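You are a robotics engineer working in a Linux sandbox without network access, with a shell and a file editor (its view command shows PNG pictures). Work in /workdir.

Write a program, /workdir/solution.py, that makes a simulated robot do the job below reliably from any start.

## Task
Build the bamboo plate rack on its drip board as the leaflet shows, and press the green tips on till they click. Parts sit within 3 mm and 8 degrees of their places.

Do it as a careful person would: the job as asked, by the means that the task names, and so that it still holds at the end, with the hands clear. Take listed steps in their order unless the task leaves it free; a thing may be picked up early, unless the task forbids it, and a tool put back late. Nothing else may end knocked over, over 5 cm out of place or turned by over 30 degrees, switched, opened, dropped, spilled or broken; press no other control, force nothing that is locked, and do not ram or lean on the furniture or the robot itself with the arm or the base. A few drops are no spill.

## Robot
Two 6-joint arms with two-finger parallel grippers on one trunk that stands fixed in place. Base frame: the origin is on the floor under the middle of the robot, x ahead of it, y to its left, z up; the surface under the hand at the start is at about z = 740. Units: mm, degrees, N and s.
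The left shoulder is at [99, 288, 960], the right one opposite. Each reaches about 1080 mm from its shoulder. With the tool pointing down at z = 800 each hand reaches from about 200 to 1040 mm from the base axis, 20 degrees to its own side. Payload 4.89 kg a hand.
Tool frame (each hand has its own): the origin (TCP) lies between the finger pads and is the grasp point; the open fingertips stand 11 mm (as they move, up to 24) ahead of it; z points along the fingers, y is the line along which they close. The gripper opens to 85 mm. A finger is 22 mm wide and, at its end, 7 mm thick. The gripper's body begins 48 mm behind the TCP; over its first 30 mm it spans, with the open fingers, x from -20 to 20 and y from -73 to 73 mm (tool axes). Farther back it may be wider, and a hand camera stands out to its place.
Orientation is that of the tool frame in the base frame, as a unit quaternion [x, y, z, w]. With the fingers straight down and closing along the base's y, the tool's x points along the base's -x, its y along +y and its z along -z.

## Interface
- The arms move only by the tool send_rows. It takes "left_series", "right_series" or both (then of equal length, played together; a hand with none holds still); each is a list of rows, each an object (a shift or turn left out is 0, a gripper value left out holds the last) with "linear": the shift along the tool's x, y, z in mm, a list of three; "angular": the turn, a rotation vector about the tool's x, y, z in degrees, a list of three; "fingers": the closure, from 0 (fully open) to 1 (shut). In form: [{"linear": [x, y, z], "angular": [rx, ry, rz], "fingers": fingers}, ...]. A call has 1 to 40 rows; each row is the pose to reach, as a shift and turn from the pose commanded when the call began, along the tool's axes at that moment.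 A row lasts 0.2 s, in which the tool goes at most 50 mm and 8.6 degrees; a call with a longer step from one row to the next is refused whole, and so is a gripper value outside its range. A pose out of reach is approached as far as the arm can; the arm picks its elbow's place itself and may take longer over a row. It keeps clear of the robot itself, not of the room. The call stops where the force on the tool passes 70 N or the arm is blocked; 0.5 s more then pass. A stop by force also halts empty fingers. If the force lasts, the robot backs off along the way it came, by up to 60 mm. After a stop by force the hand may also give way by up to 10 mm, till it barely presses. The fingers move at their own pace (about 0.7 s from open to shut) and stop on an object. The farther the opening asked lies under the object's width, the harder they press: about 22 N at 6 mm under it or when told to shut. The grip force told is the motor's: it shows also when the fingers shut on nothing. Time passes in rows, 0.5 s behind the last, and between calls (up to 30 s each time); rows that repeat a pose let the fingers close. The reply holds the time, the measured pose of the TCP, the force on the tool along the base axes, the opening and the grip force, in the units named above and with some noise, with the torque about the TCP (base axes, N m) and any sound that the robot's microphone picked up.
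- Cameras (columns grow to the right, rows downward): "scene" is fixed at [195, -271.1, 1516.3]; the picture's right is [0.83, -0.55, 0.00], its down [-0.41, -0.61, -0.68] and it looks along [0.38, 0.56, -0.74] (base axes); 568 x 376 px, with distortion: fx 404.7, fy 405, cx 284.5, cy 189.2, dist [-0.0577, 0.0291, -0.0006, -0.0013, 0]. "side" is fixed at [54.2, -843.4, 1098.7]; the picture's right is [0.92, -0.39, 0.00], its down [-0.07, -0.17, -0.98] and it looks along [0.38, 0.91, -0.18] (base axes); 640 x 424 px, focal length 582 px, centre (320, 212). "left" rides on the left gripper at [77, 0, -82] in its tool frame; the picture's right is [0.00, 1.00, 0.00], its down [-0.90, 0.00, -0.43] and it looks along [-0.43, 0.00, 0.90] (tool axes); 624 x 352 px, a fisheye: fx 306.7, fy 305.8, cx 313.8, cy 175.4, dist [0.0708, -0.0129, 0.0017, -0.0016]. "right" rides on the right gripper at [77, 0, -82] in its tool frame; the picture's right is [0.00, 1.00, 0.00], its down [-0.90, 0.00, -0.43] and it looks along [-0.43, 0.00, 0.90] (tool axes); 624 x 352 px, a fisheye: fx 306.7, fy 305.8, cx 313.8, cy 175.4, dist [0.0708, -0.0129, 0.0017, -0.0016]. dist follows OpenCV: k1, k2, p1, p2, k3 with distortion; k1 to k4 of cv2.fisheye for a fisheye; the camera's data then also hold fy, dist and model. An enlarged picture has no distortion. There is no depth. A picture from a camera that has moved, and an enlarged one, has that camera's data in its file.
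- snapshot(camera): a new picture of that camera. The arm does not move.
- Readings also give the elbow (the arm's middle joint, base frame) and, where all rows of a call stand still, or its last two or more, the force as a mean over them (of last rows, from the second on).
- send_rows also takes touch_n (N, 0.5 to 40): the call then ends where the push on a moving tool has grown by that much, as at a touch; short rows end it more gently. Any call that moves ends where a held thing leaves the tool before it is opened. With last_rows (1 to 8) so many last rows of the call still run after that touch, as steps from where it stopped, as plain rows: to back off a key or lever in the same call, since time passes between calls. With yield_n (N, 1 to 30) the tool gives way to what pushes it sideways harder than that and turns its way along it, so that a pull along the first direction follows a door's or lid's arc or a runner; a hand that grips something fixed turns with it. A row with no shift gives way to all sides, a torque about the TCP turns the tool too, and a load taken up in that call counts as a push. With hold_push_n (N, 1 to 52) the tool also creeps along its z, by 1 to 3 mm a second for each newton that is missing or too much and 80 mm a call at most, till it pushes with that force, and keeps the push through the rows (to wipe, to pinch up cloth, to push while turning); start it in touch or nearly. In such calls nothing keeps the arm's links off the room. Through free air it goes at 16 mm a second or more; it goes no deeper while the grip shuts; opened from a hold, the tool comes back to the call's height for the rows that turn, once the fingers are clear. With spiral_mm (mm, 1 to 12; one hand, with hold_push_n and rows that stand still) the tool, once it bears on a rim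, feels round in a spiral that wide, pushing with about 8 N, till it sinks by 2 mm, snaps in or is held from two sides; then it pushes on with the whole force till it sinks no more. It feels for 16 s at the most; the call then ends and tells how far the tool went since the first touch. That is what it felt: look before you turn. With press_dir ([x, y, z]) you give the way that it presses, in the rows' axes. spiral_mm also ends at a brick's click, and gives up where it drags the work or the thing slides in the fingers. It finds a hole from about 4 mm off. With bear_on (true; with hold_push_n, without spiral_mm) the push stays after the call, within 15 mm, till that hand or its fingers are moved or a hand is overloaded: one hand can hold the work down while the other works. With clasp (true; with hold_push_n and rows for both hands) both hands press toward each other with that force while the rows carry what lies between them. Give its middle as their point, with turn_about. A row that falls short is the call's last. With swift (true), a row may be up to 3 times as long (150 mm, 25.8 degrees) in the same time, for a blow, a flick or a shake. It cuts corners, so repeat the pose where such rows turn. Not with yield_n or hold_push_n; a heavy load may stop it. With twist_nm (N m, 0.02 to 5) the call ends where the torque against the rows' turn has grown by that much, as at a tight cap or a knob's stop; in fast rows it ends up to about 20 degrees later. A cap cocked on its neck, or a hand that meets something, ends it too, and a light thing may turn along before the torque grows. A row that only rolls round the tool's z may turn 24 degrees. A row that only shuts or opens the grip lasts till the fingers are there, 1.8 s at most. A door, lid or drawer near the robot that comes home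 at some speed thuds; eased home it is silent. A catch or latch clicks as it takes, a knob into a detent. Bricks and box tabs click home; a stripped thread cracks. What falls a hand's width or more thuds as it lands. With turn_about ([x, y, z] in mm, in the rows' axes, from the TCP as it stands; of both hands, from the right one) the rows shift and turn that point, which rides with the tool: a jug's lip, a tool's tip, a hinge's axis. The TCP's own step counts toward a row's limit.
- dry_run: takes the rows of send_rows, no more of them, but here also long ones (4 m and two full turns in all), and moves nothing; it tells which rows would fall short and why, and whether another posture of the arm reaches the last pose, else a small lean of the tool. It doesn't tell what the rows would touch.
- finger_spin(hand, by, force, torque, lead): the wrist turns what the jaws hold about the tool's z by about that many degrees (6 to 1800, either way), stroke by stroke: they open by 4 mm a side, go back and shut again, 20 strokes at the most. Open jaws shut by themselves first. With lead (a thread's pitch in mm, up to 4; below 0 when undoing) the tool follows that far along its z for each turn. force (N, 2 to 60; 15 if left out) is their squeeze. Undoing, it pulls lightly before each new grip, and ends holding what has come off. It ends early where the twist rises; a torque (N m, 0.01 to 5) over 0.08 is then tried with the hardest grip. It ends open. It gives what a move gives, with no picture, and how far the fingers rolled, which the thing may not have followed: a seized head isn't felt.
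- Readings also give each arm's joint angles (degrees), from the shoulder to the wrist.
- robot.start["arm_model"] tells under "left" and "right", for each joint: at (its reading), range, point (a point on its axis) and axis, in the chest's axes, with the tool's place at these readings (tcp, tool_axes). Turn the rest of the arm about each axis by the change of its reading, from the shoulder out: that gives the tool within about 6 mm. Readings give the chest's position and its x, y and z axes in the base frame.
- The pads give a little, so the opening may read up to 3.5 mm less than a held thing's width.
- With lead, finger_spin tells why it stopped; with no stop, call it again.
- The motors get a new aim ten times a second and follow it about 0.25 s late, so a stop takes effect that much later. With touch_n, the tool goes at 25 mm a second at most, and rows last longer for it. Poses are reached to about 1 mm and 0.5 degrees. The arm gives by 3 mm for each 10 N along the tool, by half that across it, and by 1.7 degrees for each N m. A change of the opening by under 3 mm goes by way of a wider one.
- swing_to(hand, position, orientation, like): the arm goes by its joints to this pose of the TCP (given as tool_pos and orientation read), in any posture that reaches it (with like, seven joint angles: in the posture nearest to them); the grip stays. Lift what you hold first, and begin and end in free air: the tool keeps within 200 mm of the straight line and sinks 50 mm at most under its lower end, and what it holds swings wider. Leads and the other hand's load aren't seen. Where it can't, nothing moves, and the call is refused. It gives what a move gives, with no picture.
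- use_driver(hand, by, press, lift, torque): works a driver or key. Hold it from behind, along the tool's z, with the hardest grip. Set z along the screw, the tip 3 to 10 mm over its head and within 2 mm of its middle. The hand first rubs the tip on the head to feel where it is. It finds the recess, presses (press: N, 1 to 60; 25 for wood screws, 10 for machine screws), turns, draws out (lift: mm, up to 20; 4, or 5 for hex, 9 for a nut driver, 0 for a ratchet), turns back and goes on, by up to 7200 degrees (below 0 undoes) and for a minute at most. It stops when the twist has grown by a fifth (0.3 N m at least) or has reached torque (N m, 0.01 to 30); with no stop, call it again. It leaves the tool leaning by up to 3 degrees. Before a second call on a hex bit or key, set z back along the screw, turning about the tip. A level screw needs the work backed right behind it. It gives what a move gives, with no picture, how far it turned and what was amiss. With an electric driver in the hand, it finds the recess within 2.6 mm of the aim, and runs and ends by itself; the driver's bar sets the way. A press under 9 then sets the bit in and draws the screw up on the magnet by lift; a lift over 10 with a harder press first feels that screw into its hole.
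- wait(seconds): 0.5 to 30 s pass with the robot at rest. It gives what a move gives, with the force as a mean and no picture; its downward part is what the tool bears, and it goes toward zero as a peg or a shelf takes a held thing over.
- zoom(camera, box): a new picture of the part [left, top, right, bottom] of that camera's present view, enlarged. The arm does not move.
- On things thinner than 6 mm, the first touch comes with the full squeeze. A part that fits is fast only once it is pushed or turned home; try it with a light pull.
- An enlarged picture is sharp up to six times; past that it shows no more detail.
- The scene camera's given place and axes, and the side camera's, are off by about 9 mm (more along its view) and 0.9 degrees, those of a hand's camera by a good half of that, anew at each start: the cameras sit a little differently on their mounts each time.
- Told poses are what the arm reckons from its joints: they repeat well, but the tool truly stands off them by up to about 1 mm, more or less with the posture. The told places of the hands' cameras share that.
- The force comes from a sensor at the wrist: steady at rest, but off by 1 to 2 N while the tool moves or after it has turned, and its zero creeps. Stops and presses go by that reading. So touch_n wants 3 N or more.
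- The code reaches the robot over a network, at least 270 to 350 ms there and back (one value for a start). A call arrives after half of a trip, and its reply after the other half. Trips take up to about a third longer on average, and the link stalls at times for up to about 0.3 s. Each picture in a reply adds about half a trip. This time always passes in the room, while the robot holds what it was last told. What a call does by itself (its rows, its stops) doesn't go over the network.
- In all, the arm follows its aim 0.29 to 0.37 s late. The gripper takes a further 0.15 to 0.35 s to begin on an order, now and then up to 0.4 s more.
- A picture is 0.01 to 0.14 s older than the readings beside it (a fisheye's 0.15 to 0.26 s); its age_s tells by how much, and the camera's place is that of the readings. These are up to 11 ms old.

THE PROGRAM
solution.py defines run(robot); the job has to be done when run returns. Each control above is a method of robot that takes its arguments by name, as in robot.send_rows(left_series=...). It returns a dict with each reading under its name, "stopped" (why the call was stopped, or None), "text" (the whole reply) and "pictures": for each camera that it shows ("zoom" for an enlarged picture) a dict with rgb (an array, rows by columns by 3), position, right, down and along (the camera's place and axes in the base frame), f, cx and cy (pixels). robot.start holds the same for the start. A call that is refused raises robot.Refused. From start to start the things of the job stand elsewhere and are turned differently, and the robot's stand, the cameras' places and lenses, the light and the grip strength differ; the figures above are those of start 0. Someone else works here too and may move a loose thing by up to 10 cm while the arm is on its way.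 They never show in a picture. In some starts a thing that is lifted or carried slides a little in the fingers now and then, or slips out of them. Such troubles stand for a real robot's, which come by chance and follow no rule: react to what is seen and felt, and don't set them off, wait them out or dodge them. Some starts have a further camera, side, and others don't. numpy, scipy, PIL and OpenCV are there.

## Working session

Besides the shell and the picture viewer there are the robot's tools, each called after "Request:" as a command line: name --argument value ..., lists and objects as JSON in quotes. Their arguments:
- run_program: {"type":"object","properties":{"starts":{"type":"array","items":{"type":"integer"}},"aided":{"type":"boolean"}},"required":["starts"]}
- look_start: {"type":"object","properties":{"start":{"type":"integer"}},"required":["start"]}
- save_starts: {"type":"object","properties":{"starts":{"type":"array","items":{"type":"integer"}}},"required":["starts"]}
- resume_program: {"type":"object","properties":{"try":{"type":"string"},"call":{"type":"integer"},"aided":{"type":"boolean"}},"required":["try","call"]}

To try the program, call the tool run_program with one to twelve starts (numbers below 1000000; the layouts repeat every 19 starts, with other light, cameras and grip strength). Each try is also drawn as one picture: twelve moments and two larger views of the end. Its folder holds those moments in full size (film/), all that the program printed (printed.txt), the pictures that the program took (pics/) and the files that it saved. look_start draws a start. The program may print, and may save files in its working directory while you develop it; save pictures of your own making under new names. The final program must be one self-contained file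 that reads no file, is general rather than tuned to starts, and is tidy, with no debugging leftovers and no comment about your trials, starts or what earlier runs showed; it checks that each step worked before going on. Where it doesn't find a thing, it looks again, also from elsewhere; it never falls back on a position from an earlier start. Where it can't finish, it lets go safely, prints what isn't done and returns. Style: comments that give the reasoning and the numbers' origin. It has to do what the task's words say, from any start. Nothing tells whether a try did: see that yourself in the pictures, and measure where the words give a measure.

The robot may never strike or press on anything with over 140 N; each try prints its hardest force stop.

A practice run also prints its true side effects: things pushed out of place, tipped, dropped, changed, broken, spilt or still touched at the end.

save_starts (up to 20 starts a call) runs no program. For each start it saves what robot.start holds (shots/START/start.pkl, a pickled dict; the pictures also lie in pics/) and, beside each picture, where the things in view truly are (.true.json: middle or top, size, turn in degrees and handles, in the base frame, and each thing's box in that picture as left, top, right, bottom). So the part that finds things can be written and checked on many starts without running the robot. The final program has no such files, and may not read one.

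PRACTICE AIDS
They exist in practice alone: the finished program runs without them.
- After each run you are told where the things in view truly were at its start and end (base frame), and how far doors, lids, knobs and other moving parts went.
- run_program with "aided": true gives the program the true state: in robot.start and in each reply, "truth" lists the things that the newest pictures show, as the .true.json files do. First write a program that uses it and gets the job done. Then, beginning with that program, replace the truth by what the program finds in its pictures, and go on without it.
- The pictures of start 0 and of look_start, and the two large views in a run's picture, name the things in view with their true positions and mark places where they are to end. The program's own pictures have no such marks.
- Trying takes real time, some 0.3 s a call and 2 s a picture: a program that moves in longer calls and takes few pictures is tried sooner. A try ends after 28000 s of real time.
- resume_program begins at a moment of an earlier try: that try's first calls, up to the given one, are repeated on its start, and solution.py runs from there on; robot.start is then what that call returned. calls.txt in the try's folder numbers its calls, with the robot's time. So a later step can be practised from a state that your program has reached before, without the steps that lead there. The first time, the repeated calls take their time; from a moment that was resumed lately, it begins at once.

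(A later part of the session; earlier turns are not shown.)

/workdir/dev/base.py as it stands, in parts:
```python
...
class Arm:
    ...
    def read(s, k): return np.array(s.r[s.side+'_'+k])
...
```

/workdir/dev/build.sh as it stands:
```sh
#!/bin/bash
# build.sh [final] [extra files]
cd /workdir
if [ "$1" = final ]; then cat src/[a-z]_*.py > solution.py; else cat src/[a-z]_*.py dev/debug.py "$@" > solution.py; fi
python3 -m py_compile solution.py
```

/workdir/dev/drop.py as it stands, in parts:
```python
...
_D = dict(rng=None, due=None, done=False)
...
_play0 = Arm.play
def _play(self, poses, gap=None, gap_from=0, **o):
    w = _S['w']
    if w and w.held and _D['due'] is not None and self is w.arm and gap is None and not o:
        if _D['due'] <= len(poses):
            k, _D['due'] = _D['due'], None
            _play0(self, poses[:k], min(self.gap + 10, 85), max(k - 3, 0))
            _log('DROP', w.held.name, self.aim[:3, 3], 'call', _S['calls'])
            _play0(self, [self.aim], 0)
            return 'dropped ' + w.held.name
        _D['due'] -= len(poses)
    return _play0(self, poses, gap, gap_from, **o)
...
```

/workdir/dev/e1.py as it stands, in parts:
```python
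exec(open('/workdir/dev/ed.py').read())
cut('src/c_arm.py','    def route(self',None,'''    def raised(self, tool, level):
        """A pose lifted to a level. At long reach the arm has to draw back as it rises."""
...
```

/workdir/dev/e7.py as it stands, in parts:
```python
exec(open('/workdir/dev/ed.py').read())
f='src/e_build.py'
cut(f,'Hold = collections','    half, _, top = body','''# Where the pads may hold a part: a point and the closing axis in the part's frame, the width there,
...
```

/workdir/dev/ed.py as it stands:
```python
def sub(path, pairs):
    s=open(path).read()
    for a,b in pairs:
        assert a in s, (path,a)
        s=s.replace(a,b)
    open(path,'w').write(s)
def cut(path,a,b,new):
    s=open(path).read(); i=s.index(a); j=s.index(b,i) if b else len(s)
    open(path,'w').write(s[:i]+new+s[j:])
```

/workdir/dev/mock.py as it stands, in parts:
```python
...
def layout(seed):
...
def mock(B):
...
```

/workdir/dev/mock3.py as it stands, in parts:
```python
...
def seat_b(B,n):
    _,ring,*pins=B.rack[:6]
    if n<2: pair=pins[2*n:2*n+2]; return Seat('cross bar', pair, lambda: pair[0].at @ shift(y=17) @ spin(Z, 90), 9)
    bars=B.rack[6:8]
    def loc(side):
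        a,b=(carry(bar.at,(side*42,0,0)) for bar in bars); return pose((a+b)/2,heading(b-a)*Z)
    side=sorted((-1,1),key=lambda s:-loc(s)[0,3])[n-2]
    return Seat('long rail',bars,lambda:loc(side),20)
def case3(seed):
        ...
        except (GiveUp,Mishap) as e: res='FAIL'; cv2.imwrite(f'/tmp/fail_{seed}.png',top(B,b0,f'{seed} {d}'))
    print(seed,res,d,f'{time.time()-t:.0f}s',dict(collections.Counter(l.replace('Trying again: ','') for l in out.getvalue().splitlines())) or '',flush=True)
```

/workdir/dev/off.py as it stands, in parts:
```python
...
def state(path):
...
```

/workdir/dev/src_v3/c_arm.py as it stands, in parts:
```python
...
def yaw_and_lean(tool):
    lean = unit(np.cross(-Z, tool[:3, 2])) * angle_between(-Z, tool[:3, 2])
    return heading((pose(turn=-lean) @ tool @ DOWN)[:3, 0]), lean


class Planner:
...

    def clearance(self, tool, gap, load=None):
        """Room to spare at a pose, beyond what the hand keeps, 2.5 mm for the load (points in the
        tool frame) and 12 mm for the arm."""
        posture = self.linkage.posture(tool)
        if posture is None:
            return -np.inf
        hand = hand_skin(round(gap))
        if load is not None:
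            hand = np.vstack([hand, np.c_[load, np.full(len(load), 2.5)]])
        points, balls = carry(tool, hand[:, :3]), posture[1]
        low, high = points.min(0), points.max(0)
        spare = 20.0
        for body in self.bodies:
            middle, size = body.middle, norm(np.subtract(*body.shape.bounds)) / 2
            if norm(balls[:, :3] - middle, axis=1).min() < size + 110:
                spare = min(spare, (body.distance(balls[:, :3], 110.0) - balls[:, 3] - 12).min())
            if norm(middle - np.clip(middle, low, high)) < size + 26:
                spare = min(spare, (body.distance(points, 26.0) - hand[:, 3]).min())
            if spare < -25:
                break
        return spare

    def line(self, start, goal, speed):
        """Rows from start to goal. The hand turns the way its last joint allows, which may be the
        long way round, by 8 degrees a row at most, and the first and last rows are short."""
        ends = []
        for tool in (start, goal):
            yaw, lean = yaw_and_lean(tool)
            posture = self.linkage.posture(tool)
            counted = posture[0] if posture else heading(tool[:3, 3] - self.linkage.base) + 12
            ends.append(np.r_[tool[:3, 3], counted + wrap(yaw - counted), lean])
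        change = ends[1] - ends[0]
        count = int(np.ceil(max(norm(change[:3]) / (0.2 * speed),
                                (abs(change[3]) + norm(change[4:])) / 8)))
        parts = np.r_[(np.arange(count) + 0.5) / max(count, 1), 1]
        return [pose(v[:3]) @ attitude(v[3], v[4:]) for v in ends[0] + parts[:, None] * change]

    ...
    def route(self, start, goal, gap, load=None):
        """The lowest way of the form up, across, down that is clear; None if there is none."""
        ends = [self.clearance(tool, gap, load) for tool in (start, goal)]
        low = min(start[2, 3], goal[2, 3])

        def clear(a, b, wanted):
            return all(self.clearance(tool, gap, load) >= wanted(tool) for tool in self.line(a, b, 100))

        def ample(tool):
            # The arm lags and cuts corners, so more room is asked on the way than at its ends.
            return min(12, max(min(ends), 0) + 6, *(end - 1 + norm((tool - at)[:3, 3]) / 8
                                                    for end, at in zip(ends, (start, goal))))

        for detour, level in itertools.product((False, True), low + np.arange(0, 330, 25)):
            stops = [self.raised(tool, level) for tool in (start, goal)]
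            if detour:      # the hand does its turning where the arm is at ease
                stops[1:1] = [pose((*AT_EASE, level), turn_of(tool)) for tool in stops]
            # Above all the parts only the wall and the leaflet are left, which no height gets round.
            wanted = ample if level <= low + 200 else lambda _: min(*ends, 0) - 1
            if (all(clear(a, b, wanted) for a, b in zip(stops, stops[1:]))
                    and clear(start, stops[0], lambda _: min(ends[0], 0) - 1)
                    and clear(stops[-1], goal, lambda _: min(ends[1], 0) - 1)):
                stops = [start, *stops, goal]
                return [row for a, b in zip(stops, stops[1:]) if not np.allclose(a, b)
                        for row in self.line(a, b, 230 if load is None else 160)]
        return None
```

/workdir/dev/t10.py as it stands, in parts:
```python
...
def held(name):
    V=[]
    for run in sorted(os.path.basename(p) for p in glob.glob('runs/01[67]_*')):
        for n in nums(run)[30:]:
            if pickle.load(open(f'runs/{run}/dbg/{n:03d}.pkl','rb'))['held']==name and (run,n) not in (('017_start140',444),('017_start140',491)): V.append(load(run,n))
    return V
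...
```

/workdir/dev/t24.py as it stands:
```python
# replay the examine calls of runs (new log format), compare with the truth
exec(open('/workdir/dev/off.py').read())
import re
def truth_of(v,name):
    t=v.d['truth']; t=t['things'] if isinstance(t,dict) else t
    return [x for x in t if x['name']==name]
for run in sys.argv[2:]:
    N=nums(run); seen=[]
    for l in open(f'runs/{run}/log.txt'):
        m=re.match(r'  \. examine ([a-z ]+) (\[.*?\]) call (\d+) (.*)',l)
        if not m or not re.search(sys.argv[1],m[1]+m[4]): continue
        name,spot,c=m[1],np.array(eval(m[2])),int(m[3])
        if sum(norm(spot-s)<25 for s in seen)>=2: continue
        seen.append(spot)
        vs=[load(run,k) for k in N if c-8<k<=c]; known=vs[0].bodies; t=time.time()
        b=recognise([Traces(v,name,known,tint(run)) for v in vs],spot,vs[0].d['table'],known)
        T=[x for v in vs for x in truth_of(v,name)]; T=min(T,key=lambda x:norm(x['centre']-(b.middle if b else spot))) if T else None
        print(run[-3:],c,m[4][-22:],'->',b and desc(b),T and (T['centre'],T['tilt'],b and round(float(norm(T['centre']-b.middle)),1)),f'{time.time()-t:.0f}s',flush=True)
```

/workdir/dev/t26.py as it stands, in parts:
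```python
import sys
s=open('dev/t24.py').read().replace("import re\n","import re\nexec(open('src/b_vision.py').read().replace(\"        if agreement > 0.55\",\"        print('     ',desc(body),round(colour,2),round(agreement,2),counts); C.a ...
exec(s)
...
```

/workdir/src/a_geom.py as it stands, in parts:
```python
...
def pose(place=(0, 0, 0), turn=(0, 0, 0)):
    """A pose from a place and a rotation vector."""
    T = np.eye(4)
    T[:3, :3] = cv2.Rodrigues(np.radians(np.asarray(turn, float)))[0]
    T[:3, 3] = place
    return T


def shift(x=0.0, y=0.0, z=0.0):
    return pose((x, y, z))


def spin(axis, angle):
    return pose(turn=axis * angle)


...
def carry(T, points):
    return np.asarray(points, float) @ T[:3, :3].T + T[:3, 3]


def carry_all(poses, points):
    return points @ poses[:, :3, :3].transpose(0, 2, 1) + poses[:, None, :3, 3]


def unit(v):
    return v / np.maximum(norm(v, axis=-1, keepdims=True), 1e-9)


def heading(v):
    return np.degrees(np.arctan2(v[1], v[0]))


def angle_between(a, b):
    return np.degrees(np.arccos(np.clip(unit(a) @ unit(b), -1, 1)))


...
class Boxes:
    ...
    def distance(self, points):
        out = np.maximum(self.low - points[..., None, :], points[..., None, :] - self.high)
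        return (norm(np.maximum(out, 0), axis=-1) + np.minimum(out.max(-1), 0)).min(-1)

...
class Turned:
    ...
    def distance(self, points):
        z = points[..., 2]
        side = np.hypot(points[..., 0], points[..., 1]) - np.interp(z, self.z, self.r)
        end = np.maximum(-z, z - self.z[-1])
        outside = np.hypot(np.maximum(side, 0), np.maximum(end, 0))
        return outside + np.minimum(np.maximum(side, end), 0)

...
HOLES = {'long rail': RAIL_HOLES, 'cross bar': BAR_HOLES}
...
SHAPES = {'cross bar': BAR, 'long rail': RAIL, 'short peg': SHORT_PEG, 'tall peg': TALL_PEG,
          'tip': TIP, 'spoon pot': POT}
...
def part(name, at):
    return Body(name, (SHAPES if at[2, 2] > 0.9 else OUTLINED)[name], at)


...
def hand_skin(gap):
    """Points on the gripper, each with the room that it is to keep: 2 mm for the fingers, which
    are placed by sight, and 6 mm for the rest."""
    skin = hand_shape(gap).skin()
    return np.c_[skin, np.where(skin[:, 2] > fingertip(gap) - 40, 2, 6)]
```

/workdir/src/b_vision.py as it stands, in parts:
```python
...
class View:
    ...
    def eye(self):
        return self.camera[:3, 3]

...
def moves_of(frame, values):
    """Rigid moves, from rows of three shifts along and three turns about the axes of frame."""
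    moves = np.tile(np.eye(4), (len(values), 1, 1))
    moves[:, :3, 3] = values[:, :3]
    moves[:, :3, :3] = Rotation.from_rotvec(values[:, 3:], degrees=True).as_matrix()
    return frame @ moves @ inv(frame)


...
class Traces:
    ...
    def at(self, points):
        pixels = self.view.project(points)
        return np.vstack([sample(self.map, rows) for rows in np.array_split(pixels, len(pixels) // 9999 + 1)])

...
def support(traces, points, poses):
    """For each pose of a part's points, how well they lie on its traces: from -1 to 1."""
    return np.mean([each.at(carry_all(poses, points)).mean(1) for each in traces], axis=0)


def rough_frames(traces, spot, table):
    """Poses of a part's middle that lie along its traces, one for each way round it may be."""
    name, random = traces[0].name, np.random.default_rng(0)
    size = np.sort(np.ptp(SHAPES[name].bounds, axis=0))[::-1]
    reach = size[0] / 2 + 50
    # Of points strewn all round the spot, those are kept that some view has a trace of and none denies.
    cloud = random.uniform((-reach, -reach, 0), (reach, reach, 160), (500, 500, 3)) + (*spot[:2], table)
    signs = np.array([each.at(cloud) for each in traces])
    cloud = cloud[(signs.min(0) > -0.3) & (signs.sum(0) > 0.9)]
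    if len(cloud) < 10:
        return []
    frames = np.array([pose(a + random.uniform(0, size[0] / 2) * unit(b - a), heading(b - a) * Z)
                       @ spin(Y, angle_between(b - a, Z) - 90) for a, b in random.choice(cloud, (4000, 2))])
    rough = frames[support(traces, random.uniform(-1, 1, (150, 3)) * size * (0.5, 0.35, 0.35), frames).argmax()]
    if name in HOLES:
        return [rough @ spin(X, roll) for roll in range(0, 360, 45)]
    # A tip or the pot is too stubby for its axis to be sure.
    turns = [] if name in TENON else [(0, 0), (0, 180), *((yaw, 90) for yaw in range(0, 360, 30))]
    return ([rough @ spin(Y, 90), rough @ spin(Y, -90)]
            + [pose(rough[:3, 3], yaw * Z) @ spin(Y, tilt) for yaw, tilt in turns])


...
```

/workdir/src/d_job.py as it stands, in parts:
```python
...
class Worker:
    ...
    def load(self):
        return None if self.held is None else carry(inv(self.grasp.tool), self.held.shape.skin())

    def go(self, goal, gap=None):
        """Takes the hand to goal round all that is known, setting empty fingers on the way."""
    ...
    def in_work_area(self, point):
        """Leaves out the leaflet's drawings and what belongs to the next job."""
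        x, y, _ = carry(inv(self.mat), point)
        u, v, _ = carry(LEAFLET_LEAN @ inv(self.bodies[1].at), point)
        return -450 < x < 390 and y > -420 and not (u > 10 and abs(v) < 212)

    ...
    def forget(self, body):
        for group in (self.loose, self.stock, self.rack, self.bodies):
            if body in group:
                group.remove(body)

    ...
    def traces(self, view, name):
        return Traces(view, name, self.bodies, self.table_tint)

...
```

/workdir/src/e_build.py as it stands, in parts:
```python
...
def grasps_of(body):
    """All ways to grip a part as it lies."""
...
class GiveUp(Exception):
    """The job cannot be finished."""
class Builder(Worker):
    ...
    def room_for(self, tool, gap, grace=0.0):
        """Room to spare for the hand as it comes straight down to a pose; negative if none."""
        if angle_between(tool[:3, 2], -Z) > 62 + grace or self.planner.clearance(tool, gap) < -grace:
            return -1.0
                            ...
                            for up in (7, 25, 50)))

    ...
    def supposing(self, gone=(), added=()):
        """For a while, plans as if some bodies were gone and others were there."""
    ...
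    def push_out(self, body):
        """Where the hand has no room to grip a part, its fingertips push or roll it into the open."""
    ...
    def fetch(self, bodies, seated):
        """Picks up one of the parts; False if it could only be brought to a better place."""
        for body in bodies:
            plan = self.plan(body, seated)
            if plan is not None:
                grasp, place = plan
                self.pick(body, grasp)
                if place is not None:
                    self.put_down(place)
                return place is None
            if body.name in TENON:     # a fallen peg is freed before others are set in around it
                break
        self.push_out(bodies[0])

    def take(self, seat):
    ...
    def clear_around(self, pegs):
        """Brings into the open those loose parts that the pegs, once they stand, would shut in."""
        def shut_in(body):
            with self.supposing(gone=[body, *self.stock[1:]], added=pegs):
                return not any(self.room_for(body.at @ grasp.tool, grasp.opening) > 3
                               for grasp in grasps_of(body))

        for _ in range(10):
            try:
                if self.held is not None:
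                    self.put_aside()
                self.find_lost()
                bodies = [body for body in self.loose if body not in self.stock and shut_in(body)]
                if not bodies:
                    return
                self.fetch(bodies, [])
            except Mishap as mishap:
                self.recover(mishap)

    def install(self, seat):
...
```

View /tmp/b.png

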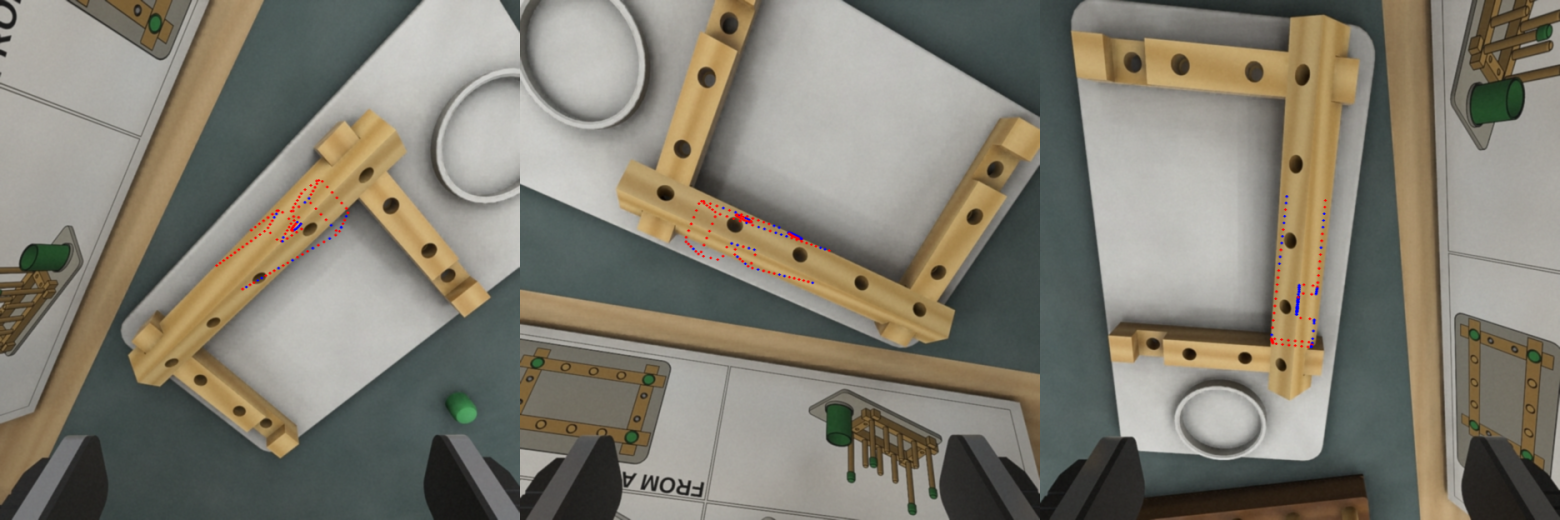

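```bash
cd /workdir && python3 - <<'E'
exec(open('dev/ed.py').read())
p='src/b_vision.py'
cut(p,"def rough_frames(","    if name in HOLES:\n        return [rough",'''def rough_frames(traces, spot, table, known):
    """Poses of a part's middle that lie along its traces, one for each way round it may be."""
    name, random = traces[0].name, np.random.default_rng(0)
    half = np.sort(np.ptp(SHAPES[name].bounds, axis=0))[::-1] / 2
    # Of points strewn all round the spot, those are kept that some view has a trace of, that no
    # view denies and that lie in nothing else.
    cloud = random.uniform((-1, -1, 0), 1, (500, 500, 3)) * (half[0] + 50, half[0] + 50, 170)
    cloud += (*spot[:2], table)
    signs = np.array([each.at(cloud) for each in traces])
    cloud = cloud[(signs.min(0) > -0.3) & (signs.sum(0) > 0.9)]
    cloud = cloud[np.min([body.distance(cloud) for body in known], axis=0) > 0]
    if len(cloud) < 10:
        return []
    weights = sum(each.at(cloud[:, None])[:, 0] for each in traces) ** 4
    cloud = random.choice(cloud, 300, p=weights / weights.sum())
    core = random.uniform(-1, 1, (150, 3)) * half * (1, 0.7, 0.7)

    def best_of(frames):
        """The part has to lie on the traces, and to take in as many of the points as it can."""
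        inside = (abs(carry_all(inv(frames), cloud)) < half + 2).all(-1).mean(1)
        return frames[np.argmax(support(traces, core, frames) + inside)]

    rough = best_of(np.array([
        pose(a + random.uniform(0, half[0]) * unit(b - a), heading(b - a) * Z)
        @ spin(Y, angle_between(b - a, Z) - 90) for a, b in random.choice(cloud, (3000, 2))]))
    for mm in (4, 2, 1):
        trials = random.normal(size=(600, 6)) * mm * (2, 1, 1, 0, 57 / half[0], 57 / half[0])
        rough = best_of(moves_of(rough, trials) @ rough)
''')
sub(p,[("rough_frames(traces, spot, table):\n        body","rough_frames(traces, spot, table, known):\n        body")])
E
export OMP_NUM_THREADS=1; (timeout 575 python3 dev/t24.py 'bar|rail|peg|tiptip|pot.*(176.7|55.7)' 020_start171 020_start174 020_start176 020_start184 020_start188 > /tmp/a.txt 2>&1 &); timeout 575 python3 dev/t24.py 'bar|rail|peg|tiptip' 020_start178 020_start180 020_start186 > /tmp/b.txt 2>&1; sleep 200; cat /tmp/a.txt /tmp/b.txt | sed -E 's/^([0-9]+ [0-9]+) .*-> /\1 /; s/\([-0-9.,]+\|/(/; s/\[.*\], //; s/(short|tall|cross|long|spoon) //' | paste - - -
```

```text
171 109 bar(-0.9 t0.3) (0, 0.5) 38s	171 154 rail(75.2 t38.0) (38, 0.5) 32s	171 253 peg(-157.5 t0.1) (0, 1.1) 4s
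171 382 peg(-130.4 t0.1) (0, 0.7) 5s	171 470 peg(67.6 t89.8) (90, 1.0) 5s	171 585 pot(87.7 t0.0) (0, 1.4) 30s
174 95 rail(-86.7 t0.2) (0, 0.7) 39s	174 194 peg(171.1 t89.9) (90, 0.5) 5s	174 254 peg(46.8 t90.2) (90, 0.4) 3s
174 356 peg(-78.0 t89.0) (89, 0.3) 4s	174 368 peg(108.8 t88.0) (89, 1.3) 5s	174 455 peg(48.3 t91.5) (91, 0.8) 4s
174 619 tip(59.4 t0.7) None 12s	174 677 pot(45.3 t89.2) (90, 0.5) 23s	176 122 rail(-92.4 t11.9) (11, 1.6) 33s
176 194 peg(88.0 t0.4) (0, 2.3) 5s	176 235 peg(108.7 t71.2) (71, 1.3) 4s	176 254 peg(115.4 t70.6) (71, 1.5) 3s
176 347 peg(154.5 t68.9) (69, 2.3) 3s	176 556 tip(-56.1 t0.3) None 12s	184 65 bar(-157.5 t0.1) (0, 0.9) 29s
184 209 peg(-54.7 t90.3) (90, 0.6) 5s	184 343 peg(37.3 t89.5) (90, 1.5) 6s	184 402 peg(73.6 t73.5) (74, 0.8) 5s
184 476 tip(165.5 t0.1) None 14s	184 517 tip(-89.2 t0.1) None 12s	188 67 bar(-157.1 t0.3) (0, 0.9) 26s
188 125 rail(-96.1 t52.7) (52, 1.0) 32s	188 125 1.0,764.7|-96.1 t52.8) -> rail(-96.1 t52.7) (52, 1.0) 44s	178 79 bar(168.4 t0.3) (0, 0.7) 39s
178 139 rail(-55.9 t0.4) (0, 1.0) 36s	178 181 peg(165.9 t90.0) (90, 0.5) 5s	178 203 peg(162.2 t90.0) (90, 0.7) 4s
178 570 peg(-63.9 t0.1) (0, 0.5) 4s	178 614 peg(-33.9 t89.9) (90, 0.9) 5s	178 694 peg(58.3 t90.5) (90, 1.0) 5s
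178 748 peg(-139.7 t90.6) (90, 0.6) 4s	178 1019 tip(-159.7 t90.1) None 16s	178 1102 tip(-177.4 t151.0) None 17s
178 1220 tip(81.8 t155.6) None 17s	180 54 bar(131.6 t0.2) (0, 0.5) 27s	180 259 peg(-15.7 t0.1) (0, 0.6) 4s
180 622 tip(2.9 t0.4) None 13s	180 663 tip(176.8 t179.8) None 11s	186 78 bar(-6.6 t0.8) (0, 1.3) 26s
186 262 peg(11.2 t67.0) (67, 1.5) 4s	186 274 peg(27.5 t67.0) (67, 1.0) 4s	186 420 peg(140.0 t89.6) (90, 0.9) 4s
186 460 peg(154.0 t94.5) (95, 0.6) 4s	186 495 peg(10.6 t90.1) (90, 0.8) 5s	186 551 peg(58.3 t0.0) (0, 0.6) 6s
186 595 peg(-8.8 t0.1) (0, 1.0) 6s		
```

```bash
cd /workdir && python3 - <<'E'
exec(open('dev/ed.py').read())
p='src/c_arm.py'
cut(p,"    def clearance(self, tool","    def line(self, start",'''    def clearance(self, tool, gap, load=None, floor=-2.0):
        """Room to spare at a pose, beyond what the hand keeps, 2.5 mm for the load (points in the
        tool frame) and 12 mm for the arm; under floor it is not worked out exactly. A posture too
        near the arm's limits counts as 3 mm too close."""
        posture = self.linkage.posture(tool)
        spare, balls = (20.0, posture[1]) if posture else (-3.0, np.zeros((0, 4)))
        hand = hand_skin(round(gap))
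        if load is not None:
            hand = np.vstack([hand, np.c_[load, np.full(len(load), 2.5)]])
        points = carry(tool, hand[:, :3])
        low, high = points.min(0), points.max(0)
        for body in self.bodies:
            if spare < floor:
                break
            middle, size = body.middle, norm(np.subtract(*body.shape.bounds)) / 2
            if (norm(balls[:, :3] - middle, axis=1) < size + 110).any():
                spare = min(spare, (body.distance(balls[:, :3], 110.0) - balls[:, 3] - 12).min())
            if norm(middle - np.clip(middle, low, high)) < size + 26:
                spare = min(spare, (body.distance(points, 26.0) - hand[:, 3]).min())
        return spare

''')
sub(p,[("ends = [self.clearance(tool, gap, load) for tool in (start, goal)]","ends = [self.clearance(tool, gap, load, -np.inf) for tool in (start, goal)]"),
("            return all(self.clearance(tool, gap, load) >= wanted(tool) for tool in self.line(a, b, 100))",
 "            return all(self.clearance(tool, gap, load, wanted(tool)) >= wanted(tool)\n                       for tool in self.line(a, b, 100))")])
sub('dev/drop.py',[("""            _play0(self, poses[:k], min(self.gap + 10, 85), max(k - 3, 0))
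""","""            if w.held.name in HOLES and _D['rng'].random() < .75:
                _play0(self, poses[:k]); at = self.aim @ inv(w.grasp.tool); c = at @ shift(z=10)
                for up, a in itertools.product((0, 30, 60), (58, -58, 50, -50)):
                    g = shift(z=up) @ c @ spin(X, a) @ inv(c) @ self.aim
                    if angle_between(g[:3, 2], -Z) < 62 and w.planner.clearance(g, self.gap + 12, w.load()) > 3:
                        with contextlib.suppress(Mishap): w.go(g); break
                _play0(self, [self.aim], min(self.gap + 25, 85))
            else: _play0(self, poses[:k], min(self.gap + 10, 85), max(k - 3, 0))
""")])
open('dev/beams.py','w').write("\n_STOP = 4\n_P.update({'cross bar': .5, 'long rail': .5})\n")
E
export OMP_NUM_THREADS=1; (timeout 500 python3 dev/mock3.py 121,108,131,132,133,134,135,136,137,138,139,140 > /tmp/m3.txt 2>&1 &) ; timeout 500 python3 dev/mock.py 10 20; cat /tmp/m3.txt; dev/build.sh dev/drop.py dev/beams.py
```

```text
10 ok 19s 
11 ok 22s 
12 ok 30s {'put down cross bar': 1, 'put down tip': 1}
13 ok 21s 
14 FAIL a cross bar could not be set in cross bar[248. 261.]|-25 mat[623. 330.] board[69. 14.]|-84 79s {'the cross bar is out of the reach of the fingers': 14}
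15 FAIL a cross bar could not be set in cross bar[238. 244.]|133 mat[722. 330.] board[32. 10.]|-93 58s {'the cross bar is out of the reach of the fingers': 14}
16 ok 22s {'put down cross bar': 1}
17 ok 25s {'put down cross bar': 1}
18 ok 49s {'put down cross bar': 1, 'put down tip': 1}
19 ok 32s {'put down tip': 1}
121 FAIL cross bar(692.4,414.2,749.2|10.8 t90.0) 6s {'the cross bar is out of the reach of the fingers': 1}
108 ok cross bar(453.7,486.1,759.6|27.3 t180.0) 26s {'put down cross bar': 2}
131 ok cross bar(742.3,230.9,760.0|-42.8 t90.0) 3s {'put down cross bar': 1}
132 ok long rail(601.7,306.9,739.5|104.7 t0.0) 1s 
133 ok long rail(560.3,302.7,739.9|85.7 t0.0) 1s 
134 ok long rail(517.2,236.4,748.9|-73.1 t90.0) 22s {'put down long rail': 1}
135 ok cross bar(689.4,301.3,771.0|-148.1 t180.0) 15s {'put down cross bar': 1}
136 ok long rail(600.6,375.9,748.5|-177.8 t90.0) 14s {'put down long rail': 1}
137 ok cross bar(682.1,268.1,750.4|176.9 t0.0) 1s 
138 ok long rail(590.4,287.5,759.4|-146.8 t90.0) 18s {'put down long rail': 1}
139 ok cross bar(692.1,419.4,760.0|31.4 t180.0) 26s {'put down cross bar': 2}
140 ok long rail(538.6,346.6,749.2|148.1 t90.0) 14s {'put down long rail': 1}
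```

```bash
cd /workdir && cat > dev/t27.py <<'E'
import sys; sys.argv=sys.argv[:1]; exec(open('dev/mock3.py').read())
B,seat,b=case3(121); print(b.at, carry(B.mat,(0,323,0)))
B.bodies.remove(b)
for g in grasps_of(part(b.name,np.eye(4))):
    t=b.at@g.tool
    if g.width>60 and angle_between(t[:3,2],-Z)<62:
        P=carry(t,hand_skin(round(g.opening))[:,:3]); po=B.planner.linkage.posture(t)
        print(round(g.cost),np.round(yaw_and_lean(t)[0]),yaw_and_lean(t)[1].round(),round(b.distance(P).min(),1),round(B.planner.clearance(t,g.opening,None,-99),1),[(o.name,round(float(d),1)) for o in B.bodies if (d:=(o.distance(P)-hand_skin(round(g.opening))[:,3]).min())<0],bool(po))
import glob
out=set()
for f in glob.glob('runs/0*/dbg/state_00_*.st'):
    try: B=state(f)
    except Exception: continue
    k=int(f.split('start')[1].split('/')[0])%19
    if k in out: continue
    out.add(k); print(k,B.mat[:2,3].round(),'leaf',carry(inv(B.mat),B.bodies[1].at[:3,3])[:2].round(),[(*carry(inv(B.mat),x.middle)[:2].round().astype(int).tolist(),round(heading(x.at[:3,0])%180)) for x in B.loose if x.name=='cross bar'])
E
OMP_NUM_THREADS=1 python3 dev/t27.py
```

```text
[[  0.98  -0.     0.19 692.44]
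 [  0.19   0.    -0.98 414.21]
 [  0.     1.     0.   749.17]
 [  0.     0.     0.     1.  ]] [623.82 553.87 740.17]
24 -79.0 [59. 11. -0.] 2.8 -12.1 [('room', -7.2), ('board', -9.1), ('cross bar', -12.1)] True
27 -79.0 [51. 10. -0.] 2.8 -10.2 [('room', -6.7), ('board', -6.5), ('cross bar', -10.2)] True
30 -79.0 [44.  8. -0.] 2.6 -10.4 [('room', -5.9), ('board', -6.6), ('cross bar', -10.4)] True
50 -79.0 [44.  8. -0.] 2.8 -5.4 [('board', -2.9), ('cross bar', -5.4)] True
33 -79.0 [37.  7. -0.] 2.5 -8.6 [('room', -4.9), ('board', -4.3), ('cross bar', -8.6)] True
37 -79.0 [29.  6. -0.] 2.3 -6.0 [('room', -3.7), ('board', -5.5), ('cross bar', -6.0)] True
51 -79.0 [29.  6. -0.] 2.3 -5.8 [('board', -5.8)] True
19 101.0 [59. 11. -0.] 2.8 -35.1 [('room', -35.1), ('board', -10.3), ('cross bar', -12.1)] True
21 101.0 [51. 10. -0.] 2.8 -21.1 [('room', -21.1), ('board', -10.4), ('cross bar', -10.2)] True
24 101.0 [44.  8. -0.] 2.6 -10.4 [('room', -5.9), ('board', -10.0), ('cross bar', -10.4)] True
44 101.0 [44.  8. -0.] 2.8 -5.8 [('board', -5.8), ('cross bar', -5.4)] True
26 101.0 [37.  7. -0.] 2.5 -8.6 [('room', -4.9), ('board', -4.3), ('cross bar', -8.6)] True
28 101.0 [29.  6. -0.] 2.3 -6.0 [('room', -3.7), ('board', -5.5), ('cross bar', -6.0)] True
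42 101.0 [29.  6. -0.] 2.3 -5.8 [('board', -5.8)] True
0 [624. 330.] leaf [199.   1.] [(-81, 193, 180), (19, 276, 167)]
1 [674. 231.] leaf [190.   4.] [(-268, 176, 171), (85, 233, 105)]
11 [624. 231.] leaf [199.  -1.] [(-134, 206, 165), (75, 185, 178)]
10 [719. 229.] leaf [168.  41.] [(69, 228, 172), (-68, 156, 90)]
6 [675. 280.] leaf [196. -98.] [(33, 157, 7), (241, 219, 143)]
17 [624. 230.] leaf [191.  62.] [(56, 250, 29), (-103, 251, 25)]
9 [624. 231.] leaf [199.  -0.] [(71, 241, 132), (-44, 235, 97)]
14 [674. 281.] leaf [184.   6.] [(72, 247, 0), (68, 171, 9)]
7 [675. 279.] leaf [200.   1.] [(-42, 154, 98), (96, 193, 170)]
3 [623. 228.] leaf [192.  29.] [(154, 79, 85), (109, 246, 160)]
5 [623. 229.] leaf [188. -72.] [(-140, 211, 126), (123, 254, 143)]
2 [674. 230.] leaf [200.  -0.] [(-244, 246, 15), (55, 208, 150)]
15 [624. 229.] leaf [186. -46.] [(-156, 248, 5), (120, 292, 171)]
4 [724. 330.] leaf [178. -55.] [(79, 181, 175), (249, 247, 177)]
13 [674. 280.] leaf [200.   0.] [(-113, 270, 23), (104, 208, 134)]
12 [623. 330.] leaf [200.   1.] [(19, 285, 168), (168, -69, 96)]
18 [624. 231.] leaf [199.  -0.] [(37, 181, 23), (163, 232, 88)]
8 [625. 278.] leaf [199.   1.] [(-177, 239, 159), (80, 206, 7)]
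```

```bash
cd /workdir && cat > dev/mock4.py <<'E'
# kinematic test: first bar anywhere along the wall
import sys; av4=sys.argv; sys.argv=av4[:1]; exec(open('/workdir/dev/mock3.py').read())
def case4(seed):
    r=np.random.default_rng(seed); B=layout(seed)
    for b in [b for b in B.loose if b.name=='cross bar']: B.forget(b)
    while True:
        b=part('cross bar',B.mat@pose((r.uniform(-260,260),r.uniform(190,305),0),r.uniform(0,180)*Z)); s=carry(inv(B.mat),b.skin)
        if all(o.distance(b.skin).min()>15 for o in B.bodies[1:]) and s[:,1].max()<318 and all(B.in_work_area(p) for p in b.skin): break
    B.loose.insert(0,b); B.bodies.append(b); return B,seat_b(B,seed%2),b
for seed in (range(int(av4[1]),int(av4[2])) if len(av4)==3 else map(int,av4[1].split(',')) if len(av4)==2 else ()):
    B,seat,b=case4(seed); mock(B); out=io.StringIO(); d=f'{carry(inv(B.mat),b.middle)[:2].round()}|{heading(b.at[:3,0]):.0f} mat{B.mat[:2,3]} leaf{carry(inv(B.mat),B.bodies[1].at[:3,3])[:2].round()}'; b0=part(b.name,b.at.copy())
    rec=B.recover
    def rc(m):
        rec(m)
        if 'reach' in str(m): raise GiveUp('x')
    B.recover=rc
    with contextlib.redirect_stdout(out):
        try: B.install(seat); res='ok'
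        except (GiveUp,Mishap) as e: res='FAIL'
    print(seed,res,d,dict(collections.Counter(l.replace('Trying again: ','') for l in out.getvalue().splitlines())) or '',flush=True)
E
export OMP_NUM_THREADS=1; (timeout 550 python3 dev/mock4.py 0 100 > /tmp/m4a.txt 2>&1 &) ; timeout 550 python3 dev/mock4.py 100 200 > /tmp/m4b.txt 2>&1; sleep 15; cat /tmp/m4?.txt | grep -c ok;  cat /tmp/m4?.txt | grep -c 'put down'; cat /tmp/m4?.txt | grep -v -e "\] $" -e "{'put down cross bar': 1}"
```

```text
191
28
14 FAIL [222. 277.]|176 mat[623. 330.] leaf[180.   0.] {'the cross bar is out of the reach of the fingers': 1}
32 FAIL [-92. 269.]|175 mat[722. 229.] leaf[186. -98.] {'the cross bar is out of the reach of the fingers': 1}
49 FAIL [ 64. 265.]|2 mat[623. 280.] leaf[187.   0.] {'the cross bar is out of the reach of the fingers': 1}
72 FAIL [182. 290.]|179 mat[722. 330.] leaf[168.   0.] {'the cross bar is out of the reach of the fingers': 1}
103 FAIL [187. 289.]|19 mat[675. 229.] leaf[175.  41.] {'the cross bar is out of the reach of the fingers': 1}
112 FAIL [243. 281.]|177 mat[623. 229.] leaf[195.  41.] {'the cross bar is out of the reach of the fingers': 1}
135 FAIL [213. 248.]|157 mat[675. 280.] leaf[177.   0.] {'the cross bar is out of the reach of the fingers': 1}
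```

```bash
cd /workdir && python3 - <<'E'
exec(open('dev/ed.py').read())
p='src/e_build.py'
sub(p,[('''        self.push_out(bodies[0])
''','''        body = bodies[0]
        for other in self.loose:       # another loose part may be all that is in the way
            if other not in self.stock and other not in bodies and self.within_reach(body, [other]):
                if self.within_reach(other):
                    return self.fetch([other], [])
        self.push_out(body)

    def within_reach(self, body, gone=(), added=(), room=0.0):
        """Whether a part could be gripped if some bodies were gone and others were there."""
        with self.supposing([body, *gone], added):
            return any(self.room_for(body.at @ grasp.tool, grasp.opening) > room
                       for grasp in grasps_of(body))
'''),
('''        def shut_in(body):
            with self.supposing(gone=[body, *self.stock[1:]], added=pegs):
                return not any(self.room_for(body.at @ grasp.tool, grasp.opening) > 3
                               for grasp in grasps_of(body))

''',''),
("bodies = [body for body in self.loose if body not in self.stock and shut_in(body)]",
 "bodies = [body for body in self.loose if body not in self.stock\n                          and not self.within_reach(body, self.stock[1:], pegs, 3)]"),
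])
E
cat > dev/t28.py <<'E'
import sys; a5=sys.argv; sys.argv=a5[:1]; exec(open('dev/mock4.py').read())
for seed in map(int,a5[1].split(',')):
  B,seat,b=case4(seed); B.bodies.remove(b); R=[]
  for g in grasps_of(b):
    t=b.at@g.tool; po=B.planner.linkage.posture(t)
    P=carry(t,hand_skin(round(g.opening))[:,:3])
    R.append((B.planner.clearance(t,g.opening,None,-99),g.width,g.tool[0,3].round(),np.round(yaw_and_lean(t)[0]),yaw_and_lean(t)[1].round(),[(o.name,round(float(d),1)) for o in B.bodies if (d:=(o.distance(P)-hand_skin(round(g.opening))[:,3]).min())<0],po and [(o.name,int(d.argmin()),round(float(d.min()))) for o in B.bodies if (d:=(o.distance(po[1][:,:3],110.)-po[1][:,3]-12)).min()<0]))
  print(seed)
  for r in sorted(R,key=lambda r:-r[0])[:4]: print('  ',*r)
E
export OMP_NUM_THREADS=1; python3 dev/mock4.py 14,32,49,72,103,112,135; python3 dev/t28.py 14,72,103,112,135
```

```text
14 FAIL [222. 277.]|176 mat[623. 330.] leaf[180.   0.] {'the cross bar is out of the reach of the fingers': 1}
32 ok [-92. 269.]|175 mat[722. 229.] leaf[186. -98.] {'put down spoon pot': 1}
49 ok [ 64. 265.]|2 mat[623. 280.] leaf[187.   0.] {'put down spoon pot': 1}
72 ok [182. 290.]|179 mat[722. 330.] leaf[168.   0.] {'put down spoon pot': 1, 'put down cross bar': 1}
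103 FAIL [187. 289.]|19 mat[675. 229.] leaf[175.  41.] {'the cross bar is out of the reach of the fingers': 1}
112 FAIL [243. 281.]|177 mat[623. 229.] leaf[195.  41.] {'the cross bar is out of the reach of the fingers': 1}
135 ok [213. 248.]|157 mat[675. 280.] leaf[177.   0.] {'put down spoon pot': 1, 'put down cross bar': 2, 'there is no clear way for the hand': 4}
14
   -1.4887136171738575 13.7 58.0 86.0 [30. -2.  0.] [] [('room', 3, -1)]
   -1.4887136171738575 13.7 58.0 -94.0 [30. -2.  0.] [('room', -1.2)] [('room', 3, -1)]
   -3.1126366887897348 21 1.0 4.0 [19. 45. -0.] [('room', -3.1), ('leaflet', -2.8)] None
   -6.66993887247377 13.7 58.0 86.0 [38. -3.  0.] [('leaflet', -6.7)] []
72
   -0.3264022182450219 13.7 58.0 -91.0 [60. -2.  0.] [('leaflet', -0.0), ('spoon pot', -0.3)] []
   -1.7988078698174244 13.7 58.0 -91.0 [60. -2.  0.] [('leaflet', -1.8)] []
   -2.031829174075991 13.7 58.0 89.0 [45. -1.  0.] [('spoon pot', -2.0)] []
   -2.031829174075991 13.7 58.0 -91.0 [45. -1.  0.] [('spoon pot', -2.0)] []
103
   -3.0 21 -22.0 -167.0 [ 25. -55.   0.] [('room', -1.4)] None
   -3.0 21 -19.0 -170.0 [ 29. -38.   0.] [('leaflet', -2.8)] None
   -3.0 21 -29.0 -166.0 [ 22. -40.   0.] [('room', -1.2), ('leaflet', -0.4)] None
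   -3.0 21 -39.0 -166.0 [ 22. -40.   0.] [] None
112
   -9.60639541895077 13.7 58.0 87.0 [38. -2.  0.] [('leaflet', -9.6)] []
   -9.60639541895077 13.7 58.0 -93.0 [38. -2.  0.] [('leaflet', -9.6)] []
   -9.782439423792573 13.7 58.0 -93.0 [60. -3.  0.] [('leaflet', -9.8)] []
   -9.799431521262884 21 56.0 -179.0 [20. 19. -0.] [('room', -1.1), ('leaflet', -9.8)] None
135
   -3.209102213882211 13.7 58.0 67.0 [ 35. -15.   0.] [('spoon pot', -3.2)] []
   -3.209102213882211 13.7 58.0 -113.0 [ 35. -15.   0.] [('spoon pot', -3.2)] []
   -9.106340499335062 21 -29.0 -15.0 [32. 36. -0.] [('room', -1.1), ('leaflet', -9.1)] None
   -9.348914525450562 21 -3.0 154.0 [ 4. 31. -0.] [('leaflet', -9.3)] None
```

```bash
cd /workdir && dev/build.sh dev/drop.py dev/beams.py
```

```text
(no output)
```

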